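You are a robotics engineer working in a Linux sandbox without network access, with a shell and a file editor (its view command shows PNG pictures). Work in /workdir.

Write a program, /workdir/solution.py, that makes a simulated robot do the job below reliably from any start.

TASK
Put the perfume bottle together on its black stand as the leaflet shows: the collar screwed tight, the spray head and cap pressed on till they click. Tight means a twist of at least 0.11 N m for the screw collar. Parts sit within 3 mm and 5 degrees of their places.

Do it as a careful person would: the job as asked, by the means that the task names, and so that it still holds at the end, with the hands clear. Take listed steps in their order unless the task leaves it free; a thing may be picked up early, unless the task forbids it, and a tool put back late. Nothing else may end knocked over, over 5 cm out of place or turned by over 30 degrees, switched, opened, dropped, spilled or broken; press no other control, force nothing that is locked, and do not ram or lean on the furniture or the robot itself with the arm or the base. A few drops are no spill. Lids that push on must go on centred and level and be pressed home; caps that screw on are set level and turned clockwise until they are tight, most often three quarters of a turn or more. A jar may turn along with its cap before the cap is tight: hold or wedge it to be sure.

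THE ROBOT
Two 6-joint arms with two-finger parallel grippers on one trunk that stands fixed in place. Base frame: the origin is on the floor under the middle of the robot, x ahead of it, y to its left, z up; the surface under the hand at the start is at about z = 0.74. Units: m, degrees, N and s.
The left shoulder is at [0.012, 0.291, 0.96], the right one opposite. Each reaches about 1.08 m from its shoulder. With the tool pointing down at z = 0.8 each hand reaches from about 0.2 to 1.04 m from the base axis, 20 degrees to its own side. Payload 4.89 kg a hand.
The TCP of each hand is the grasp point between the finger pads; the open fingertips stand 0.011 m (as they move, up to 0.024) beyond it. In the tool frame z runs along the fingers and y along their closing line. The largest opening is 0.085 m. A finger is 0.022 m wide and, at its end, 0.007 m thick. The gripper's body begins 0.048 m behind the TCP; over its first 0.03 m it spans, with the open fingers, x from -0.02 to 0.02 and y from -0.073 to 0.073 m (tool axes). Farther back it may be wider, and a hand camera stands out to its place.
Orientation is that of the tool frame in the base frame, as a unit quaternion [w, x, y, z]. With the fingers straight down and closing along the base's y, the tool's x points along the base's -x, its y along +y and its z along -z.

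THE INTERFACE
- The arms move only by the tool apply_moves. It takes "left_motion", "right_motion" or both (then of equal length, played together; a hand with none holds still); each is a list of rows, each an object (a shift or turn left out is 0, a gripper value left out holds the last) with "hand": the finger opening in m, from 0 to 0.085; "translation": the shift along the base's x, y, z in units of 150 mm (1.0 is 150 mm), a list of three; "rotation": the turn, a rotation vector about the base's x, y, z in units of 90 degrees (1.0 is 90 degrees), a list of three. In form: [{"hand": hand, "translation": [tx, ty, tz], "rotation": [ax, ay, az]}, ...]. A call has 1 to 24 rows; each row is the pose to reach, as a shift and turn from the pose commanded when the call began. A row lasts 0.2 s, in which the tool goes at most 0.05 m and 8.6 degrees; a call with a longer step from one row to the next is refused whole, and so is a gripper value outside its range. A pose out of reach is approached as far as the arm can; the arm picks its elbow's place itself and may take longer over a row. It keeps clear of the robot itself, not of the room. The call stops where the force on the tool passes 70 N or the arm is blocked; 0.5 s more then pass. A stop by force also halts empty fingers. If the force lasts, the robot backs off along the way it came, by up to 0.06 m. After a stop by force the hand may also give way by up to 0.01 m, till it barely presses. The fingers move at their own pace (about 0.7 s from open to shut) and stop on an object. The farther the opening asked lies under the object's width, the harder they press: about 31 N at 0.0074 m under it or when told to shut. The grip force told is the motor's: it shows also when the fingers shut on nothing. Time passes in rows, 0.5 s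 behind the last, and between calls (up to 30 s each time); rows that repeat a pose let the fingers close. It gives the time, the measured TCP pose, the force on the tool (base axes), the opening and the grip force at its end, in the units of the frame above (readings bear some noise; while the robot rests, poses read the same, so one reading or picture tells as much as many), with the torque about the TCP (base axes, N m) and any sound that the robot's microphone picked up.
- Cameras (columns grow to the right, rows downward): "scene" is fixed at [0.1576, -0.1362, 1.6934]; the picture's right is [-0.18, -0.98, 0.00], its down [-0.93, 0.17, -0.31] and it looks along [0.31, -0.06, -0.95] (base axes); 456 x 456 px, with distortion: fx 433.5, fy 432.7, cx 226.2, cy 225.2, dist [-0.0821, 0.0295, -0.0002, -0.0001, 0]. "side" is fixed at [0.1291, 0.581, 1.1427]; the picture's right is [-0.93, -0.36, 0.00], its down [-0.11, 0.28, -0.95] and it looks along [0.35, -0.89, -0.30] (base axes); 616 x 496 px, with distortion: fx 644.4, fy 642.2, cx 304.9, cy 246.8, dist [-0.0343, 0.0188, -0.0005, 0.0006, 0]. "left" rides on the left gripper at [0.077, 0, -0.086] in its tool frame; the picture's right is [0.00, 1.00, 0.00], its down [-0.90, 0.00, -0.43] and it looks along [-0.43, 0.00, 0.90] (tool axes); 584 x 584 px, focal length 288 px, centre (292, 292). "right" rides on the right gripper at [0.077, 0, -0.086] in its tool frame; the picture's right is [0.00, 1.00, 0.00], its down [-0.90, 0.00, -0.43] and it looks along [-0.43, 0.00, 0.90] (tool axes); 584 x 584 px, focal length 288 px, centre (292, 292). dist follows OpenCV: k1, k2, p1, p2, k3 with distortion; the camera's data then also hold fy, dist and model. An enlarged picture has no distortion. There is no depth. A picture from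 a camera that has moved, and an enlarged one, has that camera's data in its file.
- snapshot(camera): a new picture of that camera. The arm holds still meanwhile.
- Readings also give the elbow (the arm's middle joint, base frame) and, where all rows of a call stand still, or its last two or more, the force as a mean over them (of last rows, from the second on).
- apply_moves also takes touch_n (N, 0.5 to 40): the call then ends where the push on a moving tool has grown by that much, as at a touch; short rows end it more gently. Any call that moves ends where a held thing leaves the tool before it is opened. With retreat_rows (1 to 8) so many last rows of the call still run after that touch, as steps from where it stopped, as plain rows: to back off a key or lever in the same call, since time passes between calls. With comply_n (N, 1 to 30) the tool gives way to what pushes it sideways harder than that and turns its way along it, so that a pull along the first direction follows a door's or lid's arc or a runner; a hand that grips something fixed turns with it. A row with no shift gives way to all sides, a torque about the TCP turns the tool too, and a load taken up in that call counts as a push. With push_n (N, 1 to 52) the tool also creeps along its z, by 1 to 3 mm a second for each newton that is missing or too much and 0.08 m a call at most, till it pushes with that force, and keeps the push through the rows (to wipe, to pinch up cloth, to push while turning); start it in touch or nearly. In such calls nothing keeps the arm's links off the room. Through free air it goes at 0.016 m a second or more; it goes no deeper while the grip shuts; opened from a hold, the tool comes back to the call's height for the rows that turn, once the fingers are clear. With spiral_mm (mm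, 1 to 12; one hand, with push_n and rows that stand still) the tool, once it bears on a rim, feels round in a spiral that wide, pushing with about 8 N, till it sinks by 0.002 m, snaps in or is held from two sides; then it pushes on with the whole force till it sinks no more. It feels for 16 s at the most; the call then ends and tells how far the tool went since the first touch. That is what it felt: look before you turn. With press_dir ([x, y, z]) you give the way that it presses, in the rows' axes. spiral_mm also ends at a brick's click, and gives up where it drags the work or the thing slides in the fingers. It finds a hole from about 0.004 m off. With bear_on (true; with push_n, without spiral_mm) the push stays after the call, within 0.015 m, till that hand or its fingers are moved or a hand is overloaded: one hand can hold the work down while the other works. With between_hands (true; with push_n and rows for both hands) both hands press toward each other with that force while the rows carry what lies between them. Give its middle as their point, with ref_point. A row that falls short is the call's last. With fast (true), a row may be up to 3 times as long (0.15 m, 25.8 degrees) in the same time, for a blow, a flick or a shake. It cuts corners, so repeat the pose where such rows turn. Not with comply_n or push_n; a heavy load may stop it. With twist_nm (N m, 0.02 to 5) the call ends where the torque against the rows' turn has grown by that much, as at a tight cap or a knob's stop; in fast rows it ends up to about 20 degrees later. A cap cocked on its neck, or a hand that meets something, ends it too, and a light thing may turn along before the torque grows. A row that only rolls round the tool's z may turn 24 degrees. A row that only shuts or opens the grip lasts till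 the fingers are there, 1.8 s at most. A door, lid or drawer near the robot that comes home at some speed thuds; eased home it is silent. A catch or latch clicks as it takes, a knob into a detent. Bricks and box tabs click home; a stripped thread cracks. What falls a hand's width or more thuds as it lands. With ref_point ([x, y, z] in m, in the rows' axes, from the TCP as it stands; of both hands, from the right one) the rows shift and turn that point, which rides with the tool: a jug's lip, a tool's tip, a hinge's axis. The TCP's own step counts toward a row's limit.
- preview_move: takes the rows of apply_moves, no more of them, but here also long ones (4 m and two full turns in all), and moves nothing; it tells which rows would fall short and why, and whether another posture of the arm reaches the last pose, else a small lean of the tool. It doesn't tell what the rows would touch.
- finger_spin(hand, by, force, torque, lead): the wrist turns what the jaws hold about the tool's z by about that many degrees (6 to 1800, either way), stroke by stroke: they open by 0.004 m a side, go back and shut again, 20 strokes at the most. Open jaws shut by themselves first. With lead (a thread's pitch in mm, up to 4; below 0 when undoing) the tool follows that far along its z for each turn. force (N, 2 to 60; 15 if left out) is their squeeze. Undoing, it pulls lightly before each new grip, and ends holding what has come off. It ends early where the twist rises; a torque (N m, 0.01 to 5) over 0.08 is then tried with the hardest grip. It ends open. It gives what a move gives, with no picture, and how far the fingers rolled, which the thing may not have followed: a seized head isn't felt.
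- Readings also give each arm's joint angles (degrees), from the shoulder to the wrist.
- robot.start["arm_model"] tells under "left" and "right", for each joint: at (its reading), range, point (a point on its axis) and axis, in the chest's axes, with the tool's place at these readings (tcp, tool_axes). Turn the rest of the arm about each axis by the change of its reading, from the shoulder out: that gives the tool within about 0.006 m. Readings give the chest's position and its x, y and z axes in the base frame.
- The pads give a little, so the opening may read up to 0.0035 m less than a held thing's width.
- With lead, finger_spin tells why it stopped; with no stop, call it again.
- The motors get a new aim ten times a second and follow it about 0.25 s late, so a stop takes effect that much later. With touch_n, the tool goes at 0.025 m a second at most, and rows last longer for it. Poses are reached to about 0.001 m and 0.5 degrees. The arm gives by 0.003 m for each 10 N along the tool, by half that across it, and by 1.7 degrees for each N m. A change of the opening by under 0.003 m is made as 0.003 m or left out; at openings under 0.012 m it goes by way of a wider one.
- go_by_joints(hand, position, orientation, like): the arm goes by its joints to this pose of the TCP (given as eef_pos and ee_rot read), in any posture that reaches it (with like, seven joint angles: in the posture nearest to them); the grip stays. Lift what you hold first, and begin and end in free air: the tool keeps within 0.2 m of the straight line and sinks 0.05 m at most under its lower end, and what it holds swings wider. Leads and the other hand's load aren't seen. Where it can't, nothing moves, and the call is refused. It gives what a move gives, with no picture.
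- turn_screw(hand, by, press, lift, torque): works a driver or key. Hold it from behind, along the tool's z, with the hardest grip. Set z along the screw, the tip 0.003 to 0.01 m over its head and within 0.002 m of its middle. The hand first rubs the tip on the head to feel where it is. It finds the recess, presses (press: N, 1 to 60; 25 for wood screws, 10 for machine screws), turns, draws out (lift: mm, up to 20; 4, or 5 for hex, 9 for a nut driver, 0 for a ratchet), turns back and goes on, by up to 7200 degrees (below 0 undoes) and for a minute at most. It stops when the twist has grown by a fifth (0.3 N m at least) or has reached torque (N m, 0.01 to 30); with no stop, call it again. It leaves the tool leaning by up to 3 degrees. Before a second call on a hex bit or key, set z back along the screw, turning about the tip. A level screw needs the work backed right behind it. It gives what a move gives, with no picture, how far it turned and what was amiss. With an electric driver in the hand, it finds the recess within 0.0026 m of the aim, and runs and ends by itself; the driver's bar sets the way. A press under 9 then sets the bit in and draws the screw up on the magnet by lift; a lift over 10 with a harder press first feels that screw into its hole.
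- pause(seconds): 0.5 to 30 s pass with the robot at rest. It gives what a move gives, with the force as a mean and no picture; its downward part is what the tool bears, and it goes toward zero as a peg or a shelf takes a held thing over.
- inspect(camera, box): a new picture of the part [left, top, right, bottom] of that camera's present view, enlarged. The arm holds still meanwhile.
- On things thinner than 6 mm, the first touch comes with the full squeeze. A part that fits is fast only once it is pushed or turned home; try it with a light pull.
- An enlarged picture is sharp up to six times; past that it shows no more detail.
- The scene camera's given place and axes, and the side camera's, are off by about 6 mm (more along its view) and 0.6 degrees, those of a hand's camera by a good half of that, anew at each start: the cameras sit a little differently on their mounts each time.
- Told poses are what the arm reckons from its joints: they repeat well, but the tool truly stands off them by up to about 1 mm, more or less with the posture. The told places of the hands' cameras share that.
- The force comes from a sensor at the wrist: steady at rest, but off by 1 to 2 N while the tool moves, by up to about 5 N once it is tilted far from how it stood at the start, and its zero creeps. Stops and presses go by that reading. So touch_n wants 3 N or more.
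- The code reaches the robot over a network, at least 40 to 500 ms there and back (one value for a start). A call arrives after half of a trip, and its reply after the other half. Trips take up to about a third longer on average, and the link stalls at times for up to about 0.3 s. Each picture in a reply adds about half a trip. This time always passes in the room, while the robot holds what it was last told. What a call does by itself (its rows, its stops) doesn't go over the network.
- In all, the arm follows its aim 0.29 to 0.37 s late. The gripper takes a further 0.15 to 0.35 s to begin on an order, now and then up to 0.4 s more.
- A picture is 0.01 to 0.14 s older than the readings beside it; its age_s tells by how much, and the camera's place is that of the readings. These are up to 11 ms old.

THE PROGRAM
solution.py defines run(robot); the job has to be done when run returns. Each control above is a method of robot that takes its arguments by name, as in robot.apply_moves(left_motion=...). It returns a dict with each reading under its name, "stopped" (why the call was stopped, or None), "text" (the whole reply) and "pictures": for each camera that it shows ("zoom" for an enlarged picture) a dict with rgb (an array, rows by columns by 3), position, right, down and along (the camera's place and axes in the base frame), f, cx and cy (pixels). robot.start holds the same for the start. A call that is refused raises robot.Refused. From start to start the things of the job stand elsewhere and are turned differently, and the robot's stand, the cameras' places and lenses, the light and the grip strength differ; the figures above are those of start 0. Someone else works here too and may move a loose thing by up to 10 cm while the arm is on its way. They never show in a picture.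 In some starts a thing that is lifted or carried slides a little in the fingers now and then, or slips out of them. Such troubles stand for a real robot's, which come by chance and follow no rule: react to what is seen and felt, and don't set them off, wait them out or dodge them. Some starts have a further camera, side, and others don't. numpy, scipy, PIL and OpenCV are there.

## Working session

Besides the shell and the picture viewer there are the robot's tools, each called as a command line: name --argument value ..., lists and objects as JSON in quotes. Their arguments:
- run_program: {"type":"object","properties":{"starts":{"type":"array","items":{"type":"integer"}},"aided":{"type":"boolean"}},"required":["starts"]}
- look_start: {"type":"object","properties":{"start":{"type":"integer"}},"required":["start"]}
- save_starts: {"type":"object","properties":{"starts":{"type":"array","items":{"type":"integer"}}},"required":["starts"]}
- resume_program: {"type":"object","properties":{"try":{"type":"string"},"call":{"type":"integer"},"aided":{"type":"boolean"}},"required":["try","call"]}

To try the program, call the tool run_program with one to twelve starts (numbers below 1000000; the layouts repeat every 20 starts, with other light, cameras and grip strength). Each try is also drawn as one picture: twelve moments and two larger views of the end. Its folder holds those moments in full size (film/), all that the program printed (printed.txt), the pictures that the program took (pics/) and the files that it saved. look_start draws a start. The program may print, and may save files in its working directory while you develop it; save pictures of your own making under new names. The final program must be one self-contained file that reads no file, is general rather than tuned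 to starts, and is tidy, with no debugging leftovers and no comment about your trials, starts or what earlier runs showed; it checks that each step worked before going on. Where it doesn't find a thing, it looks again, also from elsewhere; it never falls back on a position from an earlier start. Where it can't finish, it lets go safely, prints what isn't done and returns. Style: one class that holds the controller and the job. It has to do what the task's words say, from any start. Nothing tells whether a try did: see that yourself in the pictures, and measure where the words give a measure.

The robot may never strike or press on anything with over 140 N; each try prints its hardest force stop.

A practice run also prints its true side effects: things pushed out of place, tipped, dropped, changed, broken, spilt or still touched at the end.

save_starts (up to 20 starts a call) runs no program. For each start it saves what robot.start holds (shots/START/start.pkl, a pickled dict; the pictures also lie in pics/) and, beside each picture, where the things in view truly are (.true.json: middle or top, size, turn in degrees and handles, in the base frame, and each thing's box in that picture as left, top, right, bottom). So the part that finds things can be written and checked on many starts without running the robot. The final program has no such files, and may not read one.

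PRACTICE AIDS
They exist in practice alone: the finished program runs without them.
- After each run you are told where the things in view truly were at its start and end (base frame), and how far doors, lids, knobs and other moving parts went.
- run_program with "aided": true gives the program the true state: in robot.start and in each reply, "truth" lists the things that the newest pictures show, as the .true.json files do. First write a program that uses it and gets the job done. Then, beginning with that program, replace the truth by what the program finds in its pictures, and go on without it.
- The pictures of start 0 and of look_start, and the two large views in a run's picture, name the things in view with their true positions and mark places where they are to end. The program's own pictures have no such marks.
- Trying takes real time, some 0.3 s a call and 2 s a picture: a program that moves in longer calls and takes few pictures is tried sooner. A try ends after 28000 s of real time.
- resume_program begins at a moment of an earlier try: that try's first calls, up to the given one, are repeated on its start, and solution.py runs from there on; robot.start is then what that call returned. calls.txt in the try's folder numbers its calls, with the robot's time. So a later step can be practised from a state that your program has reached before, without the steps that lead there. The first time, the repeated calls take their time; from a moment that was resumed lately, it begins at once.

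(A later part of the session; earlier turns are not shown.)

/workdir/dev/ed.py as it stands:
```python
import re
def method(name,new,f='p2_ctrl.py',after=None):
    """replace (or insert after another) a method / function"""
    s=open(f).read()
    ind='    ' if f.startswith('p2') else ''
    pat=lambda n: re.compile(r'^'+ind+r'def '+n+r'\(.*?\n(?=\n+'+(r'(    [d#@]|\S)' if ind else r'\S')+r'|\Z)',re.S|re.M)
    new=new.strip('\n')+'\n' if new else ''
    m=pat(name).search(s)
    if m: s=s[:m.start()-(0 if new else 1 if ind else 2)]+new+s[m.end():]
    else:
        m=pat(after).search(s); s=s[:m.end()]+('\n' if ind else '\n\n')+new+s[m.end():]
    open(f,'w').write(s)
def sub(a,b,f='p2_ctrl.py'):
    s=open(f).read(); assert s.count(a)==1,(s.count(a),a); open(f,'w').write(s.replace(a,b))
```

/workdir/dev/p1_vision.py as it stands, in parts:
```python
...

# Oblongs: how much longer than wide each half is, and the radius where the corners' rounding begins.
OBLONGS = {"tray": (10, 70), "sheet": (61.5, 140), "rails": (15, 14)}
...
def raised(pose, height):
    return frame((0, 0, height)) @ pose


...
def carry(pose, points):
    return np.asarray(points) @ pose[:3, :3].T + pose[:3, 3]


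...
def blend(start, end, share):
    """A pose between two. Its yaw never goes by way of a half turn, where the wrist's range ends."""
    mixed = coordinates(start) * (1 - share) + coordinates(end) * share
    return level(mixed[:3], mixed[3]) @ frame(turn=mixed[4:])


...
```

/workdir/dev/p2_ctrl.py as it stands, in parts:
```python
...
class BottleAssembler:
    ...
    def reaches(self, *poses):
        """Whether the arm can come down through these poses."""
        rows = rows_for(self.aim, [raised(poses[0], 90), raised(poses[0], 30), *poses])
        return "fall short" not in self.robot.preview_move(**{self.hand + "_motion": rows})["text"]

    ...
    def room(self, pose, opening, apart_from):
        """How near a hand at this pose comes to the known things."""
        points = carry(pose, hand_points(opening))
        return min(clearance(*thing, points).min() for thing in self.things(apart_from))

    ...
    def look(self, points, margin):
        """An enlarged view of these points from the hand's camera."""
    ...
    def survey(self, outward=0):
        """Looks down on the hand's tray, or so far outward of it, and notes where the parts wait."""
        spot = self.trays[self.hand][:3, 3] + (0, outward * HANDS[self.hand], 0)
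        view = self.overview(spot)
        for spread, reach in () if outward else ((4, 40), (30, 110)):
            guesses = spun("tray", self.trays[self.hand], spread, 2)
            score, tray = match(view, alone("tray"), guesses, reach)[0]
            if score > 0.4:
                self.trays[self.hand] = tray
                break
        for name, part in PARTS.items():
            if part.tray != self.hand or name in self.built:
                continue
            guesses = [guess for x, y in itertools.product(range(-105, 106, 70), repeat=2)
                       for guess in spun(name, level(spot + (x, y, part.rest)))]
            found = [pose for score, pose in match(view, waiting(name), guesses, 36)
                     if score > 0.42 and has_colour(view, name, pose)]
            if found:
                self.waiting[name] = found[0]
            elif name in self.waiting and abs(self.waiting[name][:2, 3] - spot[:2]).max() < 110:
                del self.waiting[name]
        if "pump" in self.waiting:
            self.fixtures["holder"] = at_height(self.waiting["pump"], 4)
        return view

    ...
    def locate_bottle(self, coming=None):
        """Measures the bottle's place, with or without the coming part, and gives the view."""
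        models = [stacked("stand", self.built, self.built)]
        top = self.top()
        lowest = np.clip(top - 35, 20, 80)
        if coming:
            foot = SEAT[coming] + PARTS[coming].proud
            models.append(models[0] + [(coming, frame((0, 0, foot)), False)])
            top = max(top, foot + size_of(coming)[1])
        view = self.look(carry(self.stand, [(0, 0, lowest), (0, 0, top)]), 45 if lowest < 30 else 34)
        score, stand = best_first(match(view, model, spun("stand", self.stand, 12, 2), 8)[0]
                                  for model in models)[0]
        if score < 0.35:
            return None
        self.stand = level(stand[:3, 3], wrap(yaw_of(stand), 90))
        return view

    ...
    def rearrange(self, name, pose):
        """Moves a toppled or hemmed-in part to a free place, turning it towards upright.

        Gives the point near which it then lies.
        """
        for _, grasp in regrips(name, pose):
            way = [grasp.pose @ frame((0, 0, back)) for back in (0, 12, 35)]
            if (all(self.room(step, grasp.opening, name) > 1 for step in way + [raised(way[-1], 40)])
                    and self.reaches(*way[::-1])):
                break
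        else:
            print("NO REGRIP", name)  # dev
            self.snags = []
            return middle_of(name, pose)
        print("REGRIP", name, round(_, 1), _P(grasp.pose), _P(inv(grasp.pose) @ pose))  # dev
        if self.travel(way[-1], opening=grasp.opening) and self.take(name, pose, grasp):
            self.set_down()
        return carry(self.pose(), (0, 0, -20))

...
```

```bash
cd /workdir/dev; sed -n 330,594p p1_vision.py
```

```text
    to_small = np.array([[1, 0, (1 - shrink) / 2], [0, 1, (1 - shrink) / 2], [0, 0, shrink]])
    grid = to_small @ plane_map(view, points[0], axes * step)
    origins = carry(inv(view["camera"]), points - axes.sum(1) * count * step)
    directions = np.round(np.arctan2(normals[:, 1], normals[:, 0]) * 12 / np.pi).astype(int) % 12
    scores = 0
    for origin, direction in zip(origins @ (to_small @ view["lens"]).T, directions):
        grid[:, 2] = origin
        scores += cv2.warpPerspective(field[direction], grid, (2 * count + 1,) * 2,
                                      flags=cv2.INTER_LINEAR | cv2.WARP_INVERSE_MAP)
    _, best, _, cell = cv2.minMaxLoc(scores)
    return best / len(points), frame(axes @ (np.array(cell) - count) * step) @ guess


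def nearest_edges(view, pixels, normals, window):
    """How far along each normal the picture has an edge, and how clear it is."""
    offsets = np.arange(-window - 2, window + 2.1, 0.5)
    profile = 0
    for aside in range(-2, 3):
        start = pixels + aside * normals[:, ::-1] * (1, -1)
        line = np.float32(start[:, None] + offsets[:, None] * normals[:, None])
        profile += cv2.remap(view["smooth"], line, None, cv2.INTER_LINEAR,
                             borderMode=cv2.BORDER_REPLICATE) / 5
    slope = norm(profile[:, 2:] - profile[:, :-2], axis=2)
    slope /= np.sqrt(0.2 + profile.mean((1, 2))[:, None] / 150)
    before, here, after = slope[:, :-2], slope[:, 1:-1], slope[:, 2:]
    within = ((pixels > 2) & (pixels < np.array(view["rgb"].shape[1::-1]) - 3)).all(1)
    peak = (here > before) & (here >= after) & (here > 1.3) & within[:, None]
    places = offsets[2:-2] + peak * (before - after) / np.minimum(before - 2 * here + after, -1e-6) / 4
    clarity = peak * here / (here + 4)
    pick = np.arange(len(pixels)), (clarity * np.exp(-(places / window) ** 2)).argmax(1)
    return places[pick], clarity[pick]


def refine(views, model, poses, slack, start):
    """Finds the values for which the model best lies on the edges, and gives (score, values).

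    poses(values) lists the model's pose in each view; slack holds the values' likely sizes,
    and start is how far off the edges may be at first.
    """
    values, stiffness = np.zeros(len(slack)), np.diag(1 / np.array(slack, float) ** 2)
    for stage, share in enumerate((1, 1, 0.7, 0.5, 0.35, 0.25, 0, 0)):
        present = poses(values)
        nudged = zip(*(poses(values + small) for small in np.eye(len(slack)) / 100))
        if stage in (0, 3):
            outlines = [outline(view, model, pose) for view, pose in zip(views, present)]
        matrix, pull, score = stiffness.copy(), -stiffness @ values, 0
        for view, pose, others, (points, tangents) in zip(views, present, nudged, outlines):
            if len(points) < 12:
                continue
            pixel = pixel_size(view, carry(pose, points.mean(0)))
            window = max(1.5, 0.2 / pixel, share * start / pixel)
            pixels, normals = in_picture(view, pose, points, tangents)
            offsets, clarity = nearest_edges(view, pixels, normals, window)
            weights = clarity / (1 + (1.5 * offsets / window) ** 2) ** 2 / window ** 2
            rates = np.array([((project(view, carry(other, points)) - pixels) * normals).sum(1)
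                              for other in others]) * 100
            matrix += rates * weights @ rates.T
            pull += rates * weights @ offsets
            score += np.mean(clarity * np.exp(-(offsets / window) ** 4)) / len(views)
        values = values + np.linalg.solve(matrix, pull)
    return score, values


def fit(views, model, pose, slack, pivot=None, start=0.8):
    """Fits a pose to the views; slack holds the likely shifts and turns in the pivot's axes."""
    pivot = frame(pose[:3, 3]) if pivot is None else pivot
    local = inv(pivot) @ pose

    def poses(values):
        return [pivot @ frame(values[:3], values[3:]) @ local] * len(views)

    score, values = refine(views, model, poses, slack, start)
    return score, poses(values)[0]


def alone(name):
    """The model of one thing."""
    return [(name, np.eye(4), True)]


def stacked(name, built, counting=()):
    """The model of the bottle as built so far, in the frame of its part name."""
    return alone(name) + [(other, frame((0, 0, SEAT[other] - SEAT[name])), other in counting)
                          for other in built if other != name]


def match(view, model, guesses, reach, slack=None, pivot=None):
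    """Searches round each guess, fits the likeliest and lists (score, pose), the best first."""
    step = max(0.3, reach / 30)
    if slack is None:
        turns = not all(is_round(name) for name, _, counts in model if counts)
        slack = (min(3, reach), min(3, reach), 0.01, 0.01, 0.01, 5 if turns else 0.01)
    rough = best_first(search(view, model, guess, reach, step) for guess in guesses)
    return best_first(fit([view], model, pose, slack, pivot, 2.5 * step) for _, pose in rough[:8])


def best_first(candidates):
    return sorted(candidates, key=lambda candidate: -candidate[0])


def spun(name, pose, spread=45, step=6):
    """The pose turned both ways about its own axis, as far as that shows on the thing."""
    yaws = [0] if is_round(name) else np.arange(-spread, spread + 1, step)
    return [pose @ level((0, 0, 0), yaw) for yaw in yaws]


def middle_of(name, pose):
    return carry(pose, (0, 0, size_of(name)[1] / 2))


def lowest_of(name, pose):
    return carry(pose, edges_of(name, (0, 0, 0))[0])[:, 2].min()


def resting(name, turn, point):
    """The pose with this turn that lies on a level surface through the point, centred over it."""
    return frame(np.subtract(point, (*middle_of(name, turn)[:2], lowest_of(name, turn)))) @ turn


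def attitudes(name):
    """Turns that cover the ways in which a part can come to lie."""
    tilts = range(5, 116, 5) if name == "pump" else range(0, 91 if name in REVERSIBLE else 181, 10)
    return [turn for tilt in tilts
            for yaw in np.linspace(0, 360, 2 + int(360 * np.sin(np.radians(tilt)) / tilts.step))[1:]
            for turn in spun(name, level((0, 0, 0), yaw) @ frame(turn=(0, tilt, 0)), 40, 10)]


def identify(views, name, point):
    """The (score, pose) for how a part lies near the point that best suits all the views."""
    model, reach = alone(name), span_of(name) / 2 + 15

    def best_fit(poses):
        """Poses that hang in the air or sink into the floor count for less."""
        fits = [fit(views, model, pose, (4, 4, 4, 8, 8, 8), frame(point), reach / 10)
                for pose in poses]
        return max(fits, key=lambda one: one[0] - abs(lowest_of(name, one[1]) - point[2]) / 70)

    guesses = [resting(name, turn, point) for turn in attitudes(name)]
    score, pose = best_fit(pose for view in views
                           for _, pose in match(view, model, guesses, reach, (3, 3, 1, 5, 5, 5)))
    # It may be propped up on something, and its two ends look much alike.
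    rays = [view["camera"][:3, 3] - point for view in views]
    lifts = [frame()] + [frame(ray / norm(ray) * nearer) for ray in rays for nearer in (4, 9, 15)]
    reverse = frame(2 * flank_of(name).mean(0), (180, 0, 0))
    for _ in range(3):
        score, pose = best_fit([lift @ pose @ end for lift in lifts for end in (frame(), reverse)])
    if name in REVERSIBLE and tilt_of(pose) > 90:
        pose = pose @ reverse
    return score * any(has_colour(view, name, pose) for view in views), pose


def oddities(view, things, spot, size):
    """Points round the spot with sharp edges that no known thing explains, the plainest first."""
    slopes = [cv2.Scharr(view["smooth"], -1, *order) for order in ((1, 0), (0, 1))]
    sharp = norm(np.concatenate(slopes, axis=2), axis=2) > 1.8 * (view["smooth"].mean(2) + 30)
    rows, columns = np.nonzero(sharp)
    eye, axes = view["camera"][:3, 3], view["camera"][:3, :3]
    rays = np.c_[columns, rows, np.ones(len(rows))] @ (axes @ inv(view["lens"])).T
    rays = eye + rays[:, None] / rays[:, None, 2:] * (np.arange(1, 140, 4) - eye[2])[:, None]
    rays = rays[abs(rays[:, 0] - spot).max(1) < 135]
    for name, pose in things:
        rays = rays[clearance(name, pose, rays).min(1) > 4.5]
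    points, found = rays[:, 2], []
    while len(points):
        counts = KDTree(points).query_ball_point(points, size + 3, return_length=True)
        if counts.max() < 4 * size:
            break
        near = norm(points - points[counts.argmax()], axis=1) < 1.2 * size + 5
        found.append(points[near].mean(0))
        points = points[~near]
    return found


def has_colour(view, name, pose):
    radius, height = size_of(name)
    points = np.mgrid[-radius:radius:25j, -radius:radius:25j, max(0, height - 18):height:12j]
    points = points.reshape(3, -1).T
    pixels = project(view, carry(pose, points[distance(name, np.eye(4), points) < -0.5]))
    colours = cv2.remap(view["smooth"], np.float32(pixels[None]), None, cv2.INTER_LINEAR)
    hue, *rest = cv2.cvtColor(np.median(colours, axis=1, keepdims=True), cv2.COLOR_RGB2HSV)[0, 0]
    return all(low <= value <= high for low, high, value in zip(*COLOURS[name], (wrap(hue), *rest)))


def hand_points(opening):
    """Points on the outside of the fingers, the gripper's body, the wrist and the camera."""
    tip, gap = -finger_reach(opening), opening / 2
    heights = np.r_[tip:48:4, 48:200:12]
    outer = np.interp(heights, [tip, tip + 7, tip + 35, 36, 110, 130],
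                      [gap + 7.5, gap + 14, gap + 20, 72, 72, 45])
    deep = np.interp(heights, [tip + 35, 36, 76, 80], [11, 20, 20, 42])
    points = [(x * half, side * y, z) for z, wide, half in zip(heights, outer, deep)
              for x in np.linspace(-1, 1, 5) for side in (1, -1)
              for y in np.linspace(gap * (z < 48), wide, 5)]
    return np.vstack([points, np.mgrid[-100:-55:5j, -22:22:5j, 68:108:3j].reshape(3, -1).T])


def landing(name, held):
    """The pose at the origin in which a held part can be set down without much lean of the hand."""
    return resting(name, frame(turn=(0, 90 * round((pitch_of(held) + 24) / 90), 0)), (0, 0, 0))


def regrips(name, pose):
    """Lists (merit, grasp) for ways to take a part as it lies, the best first.

    It counts most how nearly upright the part can then be set down, and next how much of it
    is between the pads and how little it has to be dropped.
    """
    flank, floor = flank_of(name), lowest_of(name, pose)
    holds = [(0, 2 * size_of(name)[0])]
    if name == "band":
        holds += [(-12.6, 10), (12.6, 10)]
    spins = np.arange(0, 360, 90)
    if is_round(name):
        spins = np.arange(0, 360, 30) + np.degrees(np.arctan2(pose[2, 1], pose[2, 0]))
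    plans = []
    for (aside, width), spin, pitch in itertools.product(holds, spins, range(-180, 180, 15)):
        part = pose @ level((0, 0, 0), spin)
        centred = part @ frame(flank.mean(0) + (0, aside, 0), (0, pitch, 0))
        if tilt_of(centred) > 40 or abs(yaw_of(centred)) > 110 or aside and pitch % 180:
            continue
        landed = landing(name, inv(centred) @ part)
        reach = finger_reach(width)
        tips = list(itertools.product((-11, 11), (-width / 2 - 9, width / 2 + 9), [-reach]))
        for along, beyond in itertools.product(range(-10, 11, 2), np.arange(-2, 16, 0.75)):
            grasp = centred @ frame((along, 0, reach - beyond))
            x, _, z = carry(inv(grasp) @ part, flank).T
            grip = np.minimum(11 - abs(x), z + reach).clip(0, 3).sum() / 12
            drop = max(0, 1 - carry(landed @ inv(part) @ grasp, tips)[:, 2].min())
            if grip > 1.2 and carry(grasp, tips)[:, 2].min() > floor + 0.7:
                merit = ((-abs(beyond) if aside else min(grip, 12)) - drop / 3 - abs(along) / 50
                         - tilt_of(landed) / 6 - tilt_of(grasp) / 15)
                plans.append((merit, Grasp(grasp, width, width + (5 if aside else 10))))
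    return best_first(plans)


def waiting(name):
    """The model of a part as it waits in its tray."""
    return alone(name) + [("holder", frame((0, 0, -6)), True)] * (name == "pump")


def solve_mount(views, sightings, told, stand):
    """The score, the camera's pose on the hand and the stand's pose that best explain the views.

    The sightings are the stand's poses as each view shows it by itself.
    """
    corners = list(itertools.product((-25, 25), (-25, 25), [19]))

    def unpack(x):
        return told @ frame(x[:3], x[3:6]), stand @ level((x[6], x[7], 0), x[8])

    def poses(x):
        mount, place = unpack(x)
        return [view["camera"] @ inv(view["hand"] @ mount) @ place for view in views]

    def misfit(x):
        errors = [0.3 * x / (4, 4, 6, 0.5, 0.5, 0.5, 30, 30, 10)]
        for view, pose, seen in zip(views, poses(x), sightings):
            pixels = project(view, carry(pose, corners)) - project(view, carry(seen, corners))
            errors.append(pixels.ravel() * pixel_size(view, pose[:3, 3]))
        return np.concatenate(errors)

    rough = least_squares(misfit, np.zeros(9), loss="soft_l1", f_scale=0.3).x
    score, fine = refine(views, alone("stand"), lambda x: poses(rough + x),
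                         (1, 1, 1, 0.2, 0.2, 0.2, 1, 1, 0.5), 1)
    return score, *unpack(rough + fine)
```

```bash
cd /workdir/dev; cat > /tmp/e.py <<'EOF'
from ed import *
V='p1_vision.py'; C='p2_ctrl.py'
sub("# Oblongs: how much longer than wide each half is, and the radius where the corners' rounding begins.","# Oblongs: how much longer than wide each half is, and the radius where the corners begin to round.",V)
sub('''"""A pose between two. Its yaw never goes by way of a half turn, where the wrist's range ends."""''','''"""A pose between two. Its yaw never passes the half turn, where the wrist's range ends."""''',V)
sub('''    places = offsets[2:-2] + peak * (before - after) / np.minimum(before - 2 * here + after, -1e-6) / 4
''','''    bend = np.minimum(before - 2 * here + after, -1e-6)
    places = offsets[2:-2] + peak * (before - after) / bend / 4
''',V)
sub('''"""Looks down on the hand's tray, or so far outward of it, and notes where the parts wait."""''','''"""Looks down on the hand's tray, or so far outward of it, and notes where parts wait."""''',C)
sub('''        view = self.look(carry(self.stand, [(0, 0, lowest), (0, 0, top)]), 45 if lowest < 30 else 34)
''','''        ends = carry(self.stand, [(0, 0, lowest), (0, 0, top)])
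        view = self.look(ends, 45 if lowest < 30 else 34)
''',C)
sub('''            if (all(self.room(step, grasp.opening, name) > 1 for step in way + [raised(way[-1], 40)])
                    and self.reaches(*way[::-1])):
''','''            clear = (self.room(step, grasp.opening, name) > 1
                     for step in way + [raised(way[-1], 40)])
            if all(clear) and self.reaches(*way[::-1]):
''',C)
EOF
PYTHONPATH=. python /tmp/e.py; ./mk final; awk 'length>100' ../solution.py; grep -n "print\|_G\|_tb\|_P(" ../solution.py; python -m pyflakes ../solution.py 2>&1 | head; cp ../solution.py final_045.py
```

```text
1299 ../solution.py
1292:                print(f"Stopped: {trouble}.")
1295:            print(f"Not done: {', '.join(missing)}.")
python3.13: No module named pyflakes
```

run_program --starts '[111,112,113,114,115,116,117,118,119,120,121,122]'

```text
start 111: the program ran to its end; ended at 556 s after 285 calls; force stops 0; side effects: none; picture: runs/045_start111/film.png
truly, at the start (base frame, m): perfume stand middle [0.465, 0.043, 0.75], turned -94.0 degrees; glass flask middle [0.439, 0.303, 0.788], turned -94.0 degrees; lacquer sleeve middle [0.517, 0.297, 0.774], turned -94.0 degrees; square shoulder plate middle [0.516, -0.108, 0.756], turned -92.0 degrees; neck seal middle [0.432, 0.208, 0.752], turned -94.0 degrees; pump with its dip tube middle [0.51, 0.203, 0.801], turned -94.0 degrees; neck band middle [0.417, -0.303, 0.743], turned -167.0 degrees; screw collar middle [0.434, -0.093, 0.754], turned -92.0 degrees; spray head middle [0.432, -0.148, 0.75], turned -92.0 degrees; round perfume cap middle [0.513, -0.194, 0.764], turned -92.0 degrees; perfume leaflet middle [0.691, 0.077, 0.873], turned -91.0 degrees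; bottle tray middle [0.474, 0.255, 0.787], turned -94.0 degrees; purple pyjama top middle [0.854, -0.335, 0.784], its own corners (two of the hem, then the upper outer ends) [[0.948, -0.326, 0.743], [0.844, -0.354, 0.742], [0.933, -0.205, 0.752], [0.924, -0.394, 0.741]], the middle of its top edge [0.743, -0.305, 0.744], 12% lying open; trim tray middle [0.474, -0.145, 0.747], turned -92.0 degrees; lit mirror middle [0.804, -0.525, 0.845], turned -89.0 degrees; blue plug middle [0.679, -0.521, 0.745], turned -89.0 degrees
truly, at the end (base frame, m): perfume stand middle [0.466, 0.044, 0.75], turned -98.0 degrees; glass flask middle [0.466, 0.044, 0.792], turned -98.0 degrees; lacquer sleeve middle [0.466, 0.044, 0.79], turned -98.0 degrees; square shoulder plate middle [0.466, 0.044, 0.822], turned -98.0 degrees; neck seal middle [0.467, 0.044, 0.836], turned -104.0 degrees; pump with its dip tube middle [0.466, 0.044, 0.809], turned -108.0 degrees; neck band middle [0.466, 0.044, 0.831], turned -172.0 degrees; screw collar middle [0.466, 0.044, 0.837], turned -103.0 degrees; spray head middle [0.466, 0.044, 0.86], turned -97.0 degrees; round perfume cap middle [0.466, 0.044, 0.855], turned -83.0 degrees; blue lead middle [0.575, -0.557, 0.742]; trim tray middle [0.474, -0.145, 0.747], turned -92.0 degrees; bottle tray middle [0.474, 0.255, 0.787], turned -94.0 degrees; blue plug middle [0.679, -0.521, 0.745], turned -89.0 degrees; blue plug middle [0.679, -0.589, 0.744], turned -89.0 degrees

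start 112: the program ran to its end; ended at 540 s after 286 calls; force stops 0; side effects: none; picture: runs/045_start112/film.png
truly, at the start (base frame, m): perfume stand middle [0.484, 0.005, 0.75], turned -115.0 degrees; glass flask middle [0.397, 0.275, 0.788], turned -90.0 degrees; lacquer sleeve middle [0.475, 0.275, 0.774], turned -90.0 degrees; square shoulder plate middle [0.47, -0.157, 0.756], turned -103.0 degrees; neck seal middle [0.398, 0.18, 0.752], turned -90.0 degrees; pump with its dip tube middle [0.476, 0.18, 0.801], turned -90.0 degrees; neck band middle [0.387, -0.242, 0.747], turned -33.0 degrees; screw collar middle [0.392, -0.127, 0.754], turned -103.0 degrees; spray head middle [0.38, -0.181, 0.75], turned -103.0 degrees; round perfume cap middle [0.451, -0.241, 0.764], turned -103.0 degrees; bottle tray middle [0.436, 0.23, 0.787], turned -90.0 degrees; perfume leaflet middle [0.662, 0.028, 0.873], turned -90.0 degrees; purple pyjama top middle [0.818, -0.382, 0.784], its own corners (two of the hem, then the upper outer ends) [[0.912, -0.373, 0.743], [0.808, -0.401, 0.742], [0.898, -0.253, 0.752], [0.887, -0.441, 0.741]], the middle of its top edge [0.708, -0.35, 0.744], 12% lying open; trim tray middle [0.423, -0.185, 0.747], turned -103.0 degrees; lit mirror middle [0.766, -0.571, 0.845], turned -90.0 degrees; blue plug middle [0.641, -0.566, 0.745], turned -90.0 degrees
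truly, at the end (base frame, m): perfume stand middle [0.485, 0.005, 0.75], turned -104.0 degrees; glass flask middle [0.486, 0.006, 0.792], turned -104.0 degrees; lacquer sleeve middle [0.485, 0.005, 0.79], turned -104.0 degrees; square shoulder plate middle [0.485, 0.006, 0.822], turned -104.0 degrees; neck seal middle [0.486, 0.006, 0.836], turned -108.0 degrees; pump with its dip tube middle [0.485, 0.006, 0.809], turned -115.0 degrees; neck band middle [0.485, 0.005, 0.831], turned -110.0 degrees; screw collar middle [0.486, 0.006, 0.837], turned -126.0 degrees; spray head middle [0.485, 0.006, 0.86], turned -104.0 degrees; round perfume cap middle [0.486, 0.006, 0.855], turned -104.0 degrees; trim tray middle [0.423, -0.185, 0.747], turned -103.0 degrees; bottle tray middle [0.436, 0.23, 0.787], turned -90.0 degrees; blue lead middle [0.536, -0.6, 0.742]; blue plug middle [0.641, -0.566, 0.745], turned -90.0 degrees; blue plug middle [0.64, -0.634, 0.744], turned -90.0 degrees

start 113: the program ran to its end; ended at 643 s after 280 calls; force stops 0; side effects: none; picture: runs/045_start113/film.png
truly, at the start (base frame, m): perfume stand middle [0.518, -0.019, 0.75], turned -91.0 degrees; glass flask middle [0.535, 0.227, 0.788], turned -95.0 degrees; lacquer sleeve middle [0.613, 0.22, 0.774], turned -95.0 degrees; square shoulder plate middle [0.554, -0.155, 0.756], turned -99.0 degrees; neck seal middle [0.527, 0.132, 0.752], turned -95.0 degrees; pump with its dip tube middle [0.605, 0.126, 0.801], turned -95.0 degrees; neck band middle [0.445, -0.329, 0.743], turned 155.0 degrees; screw collar middle [0.475, -0.13, 0.754], turned -99.0 degrees; spray head middle [0.466, -0.184, 0.75], turned -99.0 degrees; round perfume cap middle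 [0.54, -0.24, 0.764], turned -99.0 degrees; trim tray middle [0.508, -0.186, 0.747], turned -99.0 degrees; bottle tray middle [0.569, 0.179, 0.787], turned -95.0 degrees; perfume leaflet middle [0.757, -0.007, 0.873], turned -95.0 degrees; purple pyjama top middle [0.869, -0.435, 0.784], its own corners (two of the hem, then the upper outer ends) [[0.963, -0.437, 0.743], [0.856, -0.452, 0.742], [0.962, -0.315, 0.752], [0.931, -0.501, 0.741]], the middle of its top edge [0.762, -0.391, 0.744], 12% lying open
truly, at the end (base frame, m): perfume stand middle [0.52, -0.019, 0.75], turned -66.0 degrees; glass flask middle [0.52, -0.019, 0.792], turned -66.0 degrees; lacquer sleeve middle [0.52, -0.019, 0.79], turned -67.0 degrees; square shoulder plate middle [0.52, -0.019, 0.822], turned -68.0 degrees; neck seal middle [0.52, -0.018, 0.836], turned -71.0 degrees; pump with its dip tube middle [0.52, -0.018, 0.809], turned -73.0 degrees; neck band middle [0.521, -0.019, 0.831], turned -171.0 degrees; screw collar middle [0.52, -0.019, 0.837], turned -107.0 degrees; spray head middle [0.52, -0.018, 0.86], turned -100.0 degrees; round perfume cap middle [0.52, -0.019, 0.855], turned -68.0 degrees; blue lead middle [0.565, -0.621, 0.742]; blue plug middle [0.673, -0.598, 0.745], turned -96.0 degrees; trim tray middle [0.508, -0.186, 0.747], turned -99.0 degrees; bottle tray middle [0.569, 0.179, 0.787], turned -95.0 degrees; blue plug middle [0.664, -0.666, 0.744], turned -96.0 degrees; lit mirror middle [0.796, -0.617, 0.845], turned -96.0 degrees

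start 114: the program ran to its end; ended at 547 s after 280 calls; force stops 0; side effects: none; picture: runs/045_start114/film.png
truly, at the start (base frame, m): perfume stand middle [0.61, 0.033, 0.75], turned -69.0 degrees; glass flask middle [0.629, 0.28, 0.788], turned -107.0 degrees; lacquer sleeve middle [0.704, 0.257, 0.774], turned -107.0 degrees; square shoulder plate middle [0.647, -0.162, 0.756], turned -99.0 degrees; neck seal middle [0.601, 0.189, 0.752], turned -107.0 degrees; pump with its dip tube middle [0.676, 0.166, 0.801], turned -107.0 degrees; neck band middle [0.553, -0.241, 0.747], turned -99.0 degrees; screw collar middle [0.568, -0.137, 0.754], turned -99.0 degrees; spray head middle [0.559, -0.191, 0.75], turned -99.0 degrees; round perfume cap middle [0.633, -0.247, 0.764], turned -99.0 degrees; trim tray middle [0.601, -0.193, 0.747], turned -99.0 degrees; bottle tray middle [0.652, 0.226, 0.787], turned -107.0 degrees; purple pyjama top middle [0.954, -0.418, 0.784], its own corners (two of the hem, then the upper outer ends) [[1.048, -0.421, 0.743], [0.941, -0.435, 0.742], [1.049, -0.3, 0.752], [1.015, -0.485, 0.741]], the middle of its top edge [0.848, -0.373, 0.744], 12% lying open; blue plug middle [0.755, -0.579, 0.745], turned -97.0 degrees; blue lead middle [0.647, -0.6, 0.742]; perfume leaflet middle [0.847, -0.009, 0.873], turned -99.0 degrees
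truly, at the end (base frame, m): perfume stand middle [0.61, 0.033, 0.75], turned -72.0 degrees; glass flask middle [0.61, 0.034, 0.792], turned -72.0 degrees; lacquer sleeve middle [0.61, 0.033, 0.79], turned -73.0 degrees; square shoulder plate middle [0.61, 0.033, 0.822], turned -72.0 degrees; neck seal middle [0.611, 0.033, 0.836], turned -77.0 degrees; pump with its dip tube middle [0.611, 0.034, 0.809], turned -80.0 degrees; neck band middle [0.611, 0.034, 0.831], turned 18.0 degrees; screw collar middle [0.61, 0.034, 0.837], turned -77.0 degrees; spray head middle [0.611, 0.034, 0.86], turned -72.0 degrees; round perfume cap middle [0.61, 0.034, 0.855], turned -71.0 degrees; blue lead middle [0.647, -0.6, 0.742]; trim tray middle [0.601, -0.193, 0.747], turned -99.0 degrees; blue plug middle [0.755, -0.579, 0.745], turned -97.0 degrees; bottle tray middle [0.652, 0.226, 0.787], turned -107.0 degrees; blue plug middle [0.746, -0.646, 0.744], turned -97.0 degrees; lit mirror middle [0.878, -0.6, 0.845], turned -97.0 degrees

start 115: the program ran to its end; ended at 612 s after 297 calls; force stops 0; side effects: none; picture: runs/045_start115/film.png
truly, at the start (base frame, m): perfume stand middle [0.585, -0.028, 0.75], turned -119.0 degrees; glass flask middle [0.494, 0.202, 0.788], turned -81.0 degrees; lacquer sleeve middle [0.571, 0.214, 0.774], turned -81.0 degrees; square shoulder plate middle [0.611, -0.194, 0.756], turned -88.0 degrees; neck seal middle [0.509, 0.108, 0.752], turned -81.0 degrees; pump with its dip tube middle [0.586, 0.121, 0.801], turned -81.0 degrees; neck band middle [0.551, -0.39, 0.743], turned -129.0 degrees; screw collar middle [0.529, -0.184, 0.754], turned -88.0 degrees; spray head middle [0.531, -0.239, 0.75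], turned -88.0 degrees; round perfume cap middle [0.614, -0.28, 0.764], turned -88.0 degrees; trim tray middle [0.572, -0.233, 0.747], turned -88.0 degrees; perfume leaflet middle [0.779, 0.068, 0.873], turned -80.0 degrees; bottle tray middle [0.539, 0.164, 0.787], turned -81.0 degrees; blue lead middle [0.713, -0.64, 0.742]
truly, at the end (base frame, m): perfume stand middle [0.585, -0.027, 0.75], turned -121.0 degrees; glass flask middle [0.586, -0.027, 0.792], turned -121.0 degrees; lacquer sleeve middle [0.586, -0.027, 0.79], turned -121.0 degrees; square shoulder plate middle [0.586, -0.027, 0.822], turned -121.0 degrees; neck seal middle [0.586, -0.027, 0.836], turned -126.0 degrees; pump with its dip tube middle [0.586, -0.027, 0.809], turned -131.0 degrees; neck band middle [0.586, -0.027, 0.831], turned -163.0 degrees; screw collar middle [0.586, -0.027, 0.837], turned -130.0 degrees; spray head middle [0.586, -0.027, 0.86], turned -121.0 degrees; round perfume cap middle [0.586, -0.027, 0.855], turned -123.0 degrees; bottle tray middle [0.539, 0.164, 0.787], turned -81.0 degrees; trim tray middle [0.572, -0.233, 0.747], turned -88.0 degrees; blue lead middle [0.713, -0.64, 0.742]; blue plug middle [0.814, -0.597, 0.745], turned -85.0 degrees; blue plug middle [0.819, -0.665, 0.744], turned -85.0 degrees

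start 116: the program ran to its end; ended at 585 s after 285 calls; force stops 0; side effects: none; picture: runs/045_start116/film.png
truly, at the start (base frame, m): perfume stand middle [0.482, 0.047, 0.75], turned -78.0 degrees; glass flask middle [0.468, 0.283, 0.788], turned -83.0 degrees; lacquer sleeve middle [0.546, 0.291, 0.774], turned -83.0 degrees; square shoulder plate middle [0.561, -0.147, 0.756], turned -93.0 degrees; neck seal middle [0.479, 0.188, 0.752], turned -83.0 degrees; pump with its dip tube middle [0.557, 0.197, 0.801], turned -83.0 degrees; neck band middle [0.477, -0.236, 0.747], turned -93.0 degrees; screw collar middle [0.479, -0.131, 0.754], turned -93.0 degrees; spray head middle [0.477, -0.186, 0.75], turned -93.0 degrees; round perfume cap middle [0.557, -0.233, 0.764], turned -93.0 degrees; purple pyjama top middle [0.902, -0.356, 0.784], its own corners (two of the hem, then the upper outer ends) [[0.995, -0.344, 0.743], [0.892, -0.375, 0.742], [0.977, -0.224, 0.752], [0.973, -0.413, 0.741]], the middle of its top edge [0.79, -0.329, 0.744], 12% lying open; perfume leaflet middle [0.733, 0.061, 0.873], turned -90.0 degrees; trim tray middle [0.519, -0.183, 0.747], turned -93.0 degrees; bottle tray middle [0.511, 0.242, 0.787], turned -83.0 degrees; blue plug middle [0.732, -0.547, 0.745], turned -88.0 degrees; lit mirror middle [0.856, -0.548, 0.845], turned -88.0 degrees
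truly, at the end (base frame, m): perfume stand middle [0.482, 0.048, 0.75], turned -80.0 degrees; glass flask middle [0.482, 0.048, 0.792], turned -81.0 degrees; lacquer sleeve middle [0.483, 0.047, 0.79], turned -81.0 degrees; square shoulder plate middle [0.482, 0.047, 0.822], turned -81.0 degrees; neck seal middle [0.483, 0.048, 0.836], turned -88.0 degrees; pump with its dip tube middle [0.482, 0.048, 0.809], turned -89.0 degrees; neck band middle [0.483, 0.047, 0.831], turned -22.0 degrees; screw collar middle [0.482, 0.048, 0.837], turned -89.0 degrees; spray head middle [0.482, 0.048, 0.86], turned -81.0 degrees; round perfume cap middle [0.482, 0.048, 0.855], turned -80.0 degrees; bottle tray middle [0.511, 0.242, 0.787], turned -83.0 degrees; trim tray middle [0.519, -0.183, 0.747], turned -93.0 degrees; blue lead middle [0.628, -0.585, 0.742]; blue plug middle [0.732, -0.547, 0.745], turned -88.0 degrees

start 117: the program ran to its end; ended at 552 s after 293 calls; force stops 0; side effects: none; picture: runs/045_start117/film.png
truly, at the start (base frame, m): perfume stand middle [0.611, 0.013, 0.75], turned -72.0 degrees; glass flask middle [0.531, 0.301, 0.788], turned -88.0 degrees; lacquer sleeve middle [0.609, 0.304, 0.774], turned -88.0 degrees; square shoulder plate middle [0.653, -0.119, 0.756], turned -91.0 degrees; neck seal middle [0.535, 0.206, 0.752], turned -88.0 degrees; pump with its dip tube middle [0.612, 0.209, 0.801], turned -88.0 degrees; neck band middle [0.594, -0.304, 0.743], turned -146.0 degrees; screw collar middle [0.571, -0.106, 0.754], turned -91.0 degrees; spray head middle [0.57, -0.161, 0.75], turned -91.0 degrees; round perfume cap middle [0.651, -0.205, 0.764], turned -91.0 degrees; trim tray middle [0.612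, -0.156, 0.747], turned -91.0 degrees; bottle tray middle [0.571, 0.257, 0.787], turned -88.0 degrees; perfume leaflet middle [0.811, 0.112, 0.873], turned -88.0 degrees
truly, at the end (base frame, m): perfume stand middle [0.611, 0.015, 0.75], turned -75.0 degrees; glass flask middle [0.611, 0.015, 0.792], turned -75.0 degrees; lacquer sleeve middle [0.611, 0.015, 0.79], turned -75.0 degrees; square shoulder plate middle [0.611, 0.015, 0.822], turned -75.0 degrees; neck seal middle [0.611, 0.015, 0.836], turned -81.0 degrees; pump with its dip tube middle [0.611, 0.015, 0.809], turned -88.0 degrees; neck band middle [0.611, 0.015, 0.831], turned -130.0 degrees; screw collar middle [0.611, 0.015, 0.837], turned -72.0 degrees; spray head middle [0.611, 0.015, 0.86], turned -72.0 degrees; round perfume cap middle [0.611, 0.015, 0.855], turned -77.0 degrees; bottle tray middle [0.571, 0.257, 0.787], turned -88.0 degrees; trim tray middle [0.612, -0.156, 0.747], turned -91.0 degrees; blue lead middle [0.745, -0.567, 0.742]; blue plug middle [0.847, -0.524, 0.745], turned -85.0 degrees; blue plug middle [0.851, -0.592, 0.744], turned -85.0 degrees

start 118: the program ran to its end; ended at 569 s after 285 calls; force stops 0; side effects: none; picture: runs/045_start118/film.png
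truly, at the start (base frame, m): perfume stand middle [0.407, 0.065, 0.75], turned -70.0 degrees; glass flask middle [0.401, 0.279, 0.788], turned -91.0 degrees; lacquer sleeve middle [0.479, 0.278, 0.774], turned -91.0 degrees; square shoulder plate middle [0.463, -0.143, 0.756], turned -86.0 degrees; neck seal middle [0.4, 0.184, 0.752], turned -91.0 degrees; pump with its dip tube middle [0.478, 0.183, 0.801], turned -91.0 degrees; neck band middle [0.417, -0.345, 0.743], turned -109.0 degrees; screw collar middle [0.38, -0.138, 0.754], turned -86.0 degrees; spray head middle [0.384, -0.192, 0.75], turned -86.0 degrees; round perfume cap middle [0.469, -0.229, 0.764], turned -86.0 degrees; perfume leaflet middle [0.65, 0.03, 0.873], turned -90.0 degrees; bottle tray middle [0.439, 0.233, 0.787], turned -91.0 degrees; trim tray middle [0.426, -0.184, 0.747], turned -86.0 degrees; purple pyjama top middle [0.814, -0.365, 0.784], its own corners (two of the hem, then the upper outer ends) [[0.908, -0.356, 0.743], [0.804, -0.384, 0.742], [0.894, -0.236, 0.752], [0.883, -0.424, 0.741]], the middle of its top edge [0.704, -0.334, 0.744], 12% lying open
truly, at the end (base frame, m): perfume stand middle [0.407, 0.066, 0.75], turned -65.0 degrees; glass flask middle [0.407, 0.066, 0.792], turned -65.0 degrees; lacquer sleeve middle [0.407, 0.066, 0.79], turned -65.0 degrees; square shoulder plate middle [0.407, 0.066, 0.822], turned -64.0 degrees; neck seal middle [0.408, 0.067, 0.836], turned -70.0 degrees; pump with its dip tube middle [0.408, 0.067, 0.809], turned -75.0 degrees; neck band middle [0.408, 0.067, 0.831], turned -87.0 degrees; screw collar middle [0.407, 0.066, 0.837], turned -81.0 degrees; spray head middle [0.408, 0.067, 0.86], turned -64.0 degrees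; round perfume cap middle [0.407, 0.066, 0.855], turned -67.0 degrees; blue lead middle [0.533, -0.585, 0.742]; trim tray middle [0.426, -0.184, 0.747], turned -86.0 degrees; bottle tray middle [0.439, 0.233, 0.787], turned -91.0 degrees; blue plug middle [0.638, -0.55, 0.745], turned -90.0 degrees; blue plug middle [0.637, -0.618, 0.744], turned -90.0 degrees

start 119: the program ran to its end; ended at 550 s after 289 calls; force stops 0; side effects: none; picture: runs/045_start119/film.png
truly, at the start (base frame, m): perfume stand middle [0.721, 0.026, 0.75], turned -121.0 degrees; glass flask middle [0.685, 0.304, 0.788], turned -102.0 degrees; lacquer sleeve middle [0.761, 0.288, 0.774], turned -102.0 degrees; square shoulder plate middle [0.717, -0.097, 0.756], turned -87.0 degrees; neck seal middle [0.665, 0.211, 0.752], turned -102.0 degrees; pump with its dip tube middle [0.741, 0.195, 0.801], turned -102.0 degrees; neck band middle [0.629, -0.281, 0.743], turned -177.0 degrees; screw collar middle [0.634, -0.089, 0.754], turned -87.0 degrees; spray head middle [0.637, -0.144, 0.75], turned -87.0 degrees; round perfume cap middle [0.721, -0.182, 0.764], turned -87.0 degrees; bottle tray middle [0.712, 0.252, 0.787], turned -102.0 degrees; trim tray middle [0.679, -0.136, 0.747], turned -87.0 degrees
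truly, at the end (base frame, m): perfume stand middle [0.721, 0.027, 0.75], turned -123.0 degrees; glass flask middle [0.721, 0.027, 0.792], turned -123.0 degrees; lacquer sleeve middle [0.721, 0.027, 0.79], turned -123.0 degrees; square shoulder plate middle [0.721, 0.026, 0.822], turned -124.0 degrees; neck seal middle [0.722, 0.026, 0.836], turned -127.0 degrees; pump with its dip tube middle [0.722, 0.027, 0.809], turned -95.0 degrees; neck band middle [0.721, 0.026, 0.831], turned 160.0 degrees; screw collar middle [0.721, 0.027, 0.837], turned -137.0 degrees; spray head middle [0.722, 0.027, 0.86], turned -123.0 degrees; round perfume cap middle [0.721, 0.027, 0.855], turned -124.0 degrees; blue lead middle [0.776, -0.563, 0.742]; trim tray middle [0.679, -0.136, 0.747], turned -87.0 degrees; bottle tray middle [0.712, 0.252, 0.787], turned -102.0 degrees; blue plug middle [0.883, -0.534, 0.745], turned -93.0 degrees; blue plug middle [0.878, -0.602, 0.744], turned -93.0 degrees; lit mirror middle [1.007, -0.545, 0.845], turned -93.0 degrees

start 120: the program ran to its end; ended at 631 s after 284 calls; force stops 0; side effects: none; picture: runs/045_start120/film.png
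truly, at the start (base frame, m): perfume stand middle [0.501, -0.118, 0.75], turned -111.0 degrees; glass flask middle [0.484, 0.107, 0.788], turned -98.0 degrees; lacquer sleeve middle [0.561, 0.096, 0.774], turned -98.0 degrees; square shoulder plate middle [0.509, -0.331, 0.756], turned -104.0 degrees; neck seal middle [0.471, 0.013, 0.752], turned -98.0 degrees; pump with its dip tube middle [0.548, 0.002, 0.801], turned -98.0 degrees; neck band middle [0.408, -0.401, 0.747], turned -104.0 degrees; screw collar middle [0.432, -0.299, 0.754], turned -104.0 degrees; spray head middle [0.419, -0.352, 0.75], turned -104.0 degrees; round perfume cap middle [0.488, -0.414, 0.764], turned -104.0 degrees; trim tray middle [0.461, -0.358, 0.747], turned -104.0 degrees; bottle tray middle [0.516, 0.057, 0.787], turned -98.0 degrees; perfume leaflet middle [0.723, -0.124, 0.873], turned -90.0 degrees
truly, at the end (base frame, m): perfume stand middle [0.501, -0.117, 0.75], turned -113.0 degrees; glass flask middle [0.502, -0.117, 0.792], turned -113.0 degrees; lacquer sleeve middle [0.501, -0.117, 0.79], turned -114.0 degrees; square shoulder plate middle [0.502, -0.117, 0.822], turned -113.0 degrees; neck seal middle [0.502, -0.117, 0.836], turned -118.0 degrees; pump with its dip tube middle [0.502, -0.117, 0.809], turned -123.0 degrees; neck band middle [0.502, -0.118, 0.831], turned -53.0 degrees; screw collar middle [0.502, -0.117, 0.837], turned -120.0 degrees; spray head middle [0.502, -0.117, 0.86], turned -113.0 degrees; round perfume cap middle [0.502, -0.117, 0.855], turned -113.0 degrees; blue lead middle [0.535, -0.776, 0.742]; trim tray middle [0.461, -0.358, 0.747], turned -104.0 degrees; bottle tray middle [0.516, 0.057, 0.787], turned -98.0 degrees; blue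 plug middle [0.643, -0.752, 0.745], turned -96.0 degrees; blue plug middle [0.635, -0.82, 0.744], turned -96.0 degrees; lit mirror middle [0.766, -0.77, 0.845], turned -96.0 degrees

start 121: the program ran to its end; ended at 577 s after 287 calls; force stops 0; side effects: none; picture: runs/045_start121/film.png
truly, at the start (base frame, m): perfume stand middle [0.528, -0.147, 0.75], turned -102.0 degrees; glass flask middle [0.522, 0.105, 0.788], turned -82.0 degrees; lacquer sleeve middle [0.599, 0.117, 0.774], turned -82.0 degrees; square shoulder plate middle [0.562, -0.285, 0.756], turned -87.0 degrees; neck seal middle [0.536, 0.011, 0.752], turned -82.0 degrees; pump with its dip tube middle [0.613, 0.023, 0.801], turned -82.0 degrees; neck band middle [0.453, -0.497, 0.743], turned -150.0 degrees; screw collar middle [0.479, -0.278, 0.754], turned -87.0 degrees; spray head middle [0.482, -0.332, 0.75], turned -87.0 degrees; round perfume cap middle [0.566, -0.371, 0.764], turned -87.0 degrees; trim tray middle [0.524, -0.325, 0.747], turned -87.0 degrees; bottle tray middle [0.566, 0.066, 0.787], turned -82.0 degrees; perfume leaflet middle [0.775, -0.156, 0.873], turned -96.0 degrees; purple pyjama top middle [0.901, -0.553, 0.784], its own corners (two of the hem, then the upper outer ends) [[0.995, -0.551, 0.743], [0.889, -0.571, 0.742], [0.99, -0.429, 0.752], [0.966, -0.617, 0.741]], the middle of its top edge [0.793, -0.514, 0.744], 12% lying open
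truly, at the end (base frame, m): perfume stand middle [0.528, -0.147, 0.75], turned -102.0 degrees; glass flask middle [0.529, -0.147, 0.792], turned -102.0 degrees; lacquer sleeve middle [0.529, -0.147, 0.79], turned -102.0 degrees; square shoulder plate middle [0.529, -0.147, 0.822], turned -101.0 degrees; neck seal middle [0.529, -0.147, 0.836], turned -108.0 degrees; pump with its dip tube middle [0.529, -0.147, 0.809], turned -109.0 degrees; neck band middle [0.529, -0.147, 0.831], turned -164.0 degrees; screw collar middle [0.529, -0.147, 0.837], turned -103.0 degrees; spray head middle [0.529, -0.147, 0.86], turned -101.0 degrees; round perfume cap middle [0.529, -0.147, 0.855], turned -102.0 degrees; blue lead middle [0.605, -0.752, 0.742]; trim tray middle [0.524, -0.325, 0.747], turned -87.0 degrees; bottle tray middle [0.566, 0.066, 0.787], turned -82.0 degrees; blue plug middle [0.712, -0.724, 0.745], turned -94.0 degrees; blue plug middle [0.706, -0.792, 0.744], turned -94.0 degrees; lit mirror middle [0.836, -0.738, 0.845], turned -94.0 degrees

start 122: the program ran to its end; ended at 668 s after 330 calls; force stops 0; side effects: none; picture: runs/045_start122/film.png
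truly, at the start (base frame, m): perfume stand middle [0.579, -0.009, 0.75], turned -94.0 degrees; glass flask middle [0.563, 0.274, 0.788], turned -100.0 degrees; lacquer sleeve middle [0.64, 0.26, 0.774], turned -100.0 degrees; square shoulder plate middle [0.642, -0.129, 0.756], turned -88.0 degrees; neck seal middle [0.546, 0.18, 0.752], turned -100.0 degrees; pump with its dip tube middle [0.623, 0.166, 0.801], turned -100.0 degrees; neck band middle [0.545, -0.326, 0.743], turned -171.0 degrees; screw collar middle [0.56, -0.12, 0.754], turned -88.0 degrees; spray head middle [0.562, -0.175, 0.75], turned -88.0 degrees; round perfume cap middle [0.645, -0.215, 0.764], turned -88.0 degrees; bottle tray middle [0.593, 0.223, 0.787], turned -100.0 degrees; trim tray middle [0.604, -0.169, 0.747], turned -88.0 degrees; perfume leaflet middle [0.815, 0.079, 0.873], turned -87.0 degrees; blue lead middle [0.715, -0.573, 0.742]; blue plug middle [0.818, -0.536, 0.745], turned -88.0 degrees; blue plug middle [0.819, -0.604, 0.744], turned -88.0 degrees
truly, at the end (base frame, m): perfume stand middle [0.579, -0.009, 0.75], turned -87.0 degrees; glass flask middle [0.579, -0.009, 0.792], turned -87.0 degrees; lacquer sleeve middle [0.579, -0.009, 0.79], turned -87.0 degrees; square shoulder plate middle [0.58, -0.009, 0.822], turned -86.0 degrees; neck seal middle [0.58, -0.009, 0.836], turned -89.0 degrees; pump with its dip tube middle [0.58, -0.009, 0.809], turned -92.0 degrees; neck band middle [0.58, -0.009, 0.831], turned -174.0 degrees; screw collar middle [0.579, -0.009, 0.837], turned -102.0 degrees; spray head middle [0.58, -0.009, 0.86], turned -87.0 degrees; round perfume cap middle [0.579, -0.009, 0.855], turned -87.0 degrees; blue lead middle [0.715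, -0.573, 0.742]; bottle tray middle [0.593, 0.223, 0.787], turned -100.0 degrees; trim tray middle [0.604, -0.169, 0.747], turned -88.0 degrees; blue plug middle [0.818, -0.536, 0.745], turned -88.0 degrees; blue plug middle [0.819, -0.604, 0.744], turned -88.0 degrees
```

```bash
cd /workdir/runs; wc -c 045_*/printed.txt | tail -13; ls 045_start113/pics | grep png | tail -22 | tr '\n' ' '; cd ../dev; cat pics.py; cat tq.py
```

```text
0 045_start111/printed.txt
0 045_start112/printed.txt
0 045_start113/printed.txt
0 045_start114/printed.txt
0 045_start115/printed.txt
0 045_start116/printed.txt
0 045_start117/printed.txt
0 045_start118/printed.txt
0 045_start119/printed.txt
0 045_start120/printed.txt
0 045_start121/printed.txt
0 045_start122/printed.txt
0 total
187_zoom.png 195_zoom.png 231_zoom.png 245_zoom.png 247_zoom.png 253_zoom.png 257_zoom.png 258_zoom.png 266_zoom.png 269_zoom.png 271_zoom.png 276_zoom.png 281_zoom.png 282_zoom.png 291_zoom.png 295_zoom.png 297_zoom.png 302_zoom.png 306_zoom.png 307_zoom.png 314_zoom.png 323_zoom.png import sys,glob,cv2,numpy as np
d=sys.argv[1]; a,b=int(sys.argv[2]),int(sys.argv[3]); cols=int(sys.argv[4]); S=int(sys.argv[5])
fs=[f for f in sorted(glob.glob(f'/workdir/runs/{d}/pics/*.png')) if a<=int(f.split('/')[-1][:3])<=b]
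ims=[]
for f in fs:
    im=cv2.resize(cv2.imread(f),(S,S),interpolation=cv2.INTER_AREA); cv2.putText(im,f.split('/')[-1][:3],(3,18),0,0.6,(0,255,255),2); ims.append(im)
while len(ims)%cols: ims.append(np.zeros_like(ims[0]))
cv2.imwrite('/tmp/a.png',np.vstack([np.hstack(ims[i:i+cols]) for i in range(0,len(ims),cols)]))
import glob,re,sys
for d in sorted(sum((glob.glob(f'/workdir/runs/{p}_start*') for p in sys.argv[1:]),[])):
    try: L=open(d+'/log.txt').read().split('\n')
    except: continue
    out=[];st=None;s0=None;z0=None
    for l in L:
        m=re.search(r'stand\(([-\d,]*)\)',l)
        if m: st=int(m[1].split(',')[4])
        if l.startswith('#') and ' ap ' in l: last=l
        if l.startswith('torque'):
            if s0 is None: s0=st
            z=float(re.search(r'\[([^]]*)\]',last)[1].split()[2]); z0=z0 or z
            out.append(f"{l.split()[1].replace('0.','.',1)}{ {'24.0':'F','24.4':'m','24.8':'c'}.get(re.search(r' o ([0-9.]+)',last)[1],'?'+re.search(r' o ([0-9.]+)',last)[1])}"+(f"({s0-st})" if st!=s0 else ''))
    if out: print(d.split('/')[-1].replace('_start','_'),last.split(' o ')[1].split()[1],*out,'slide',round(z0-z,1))
```

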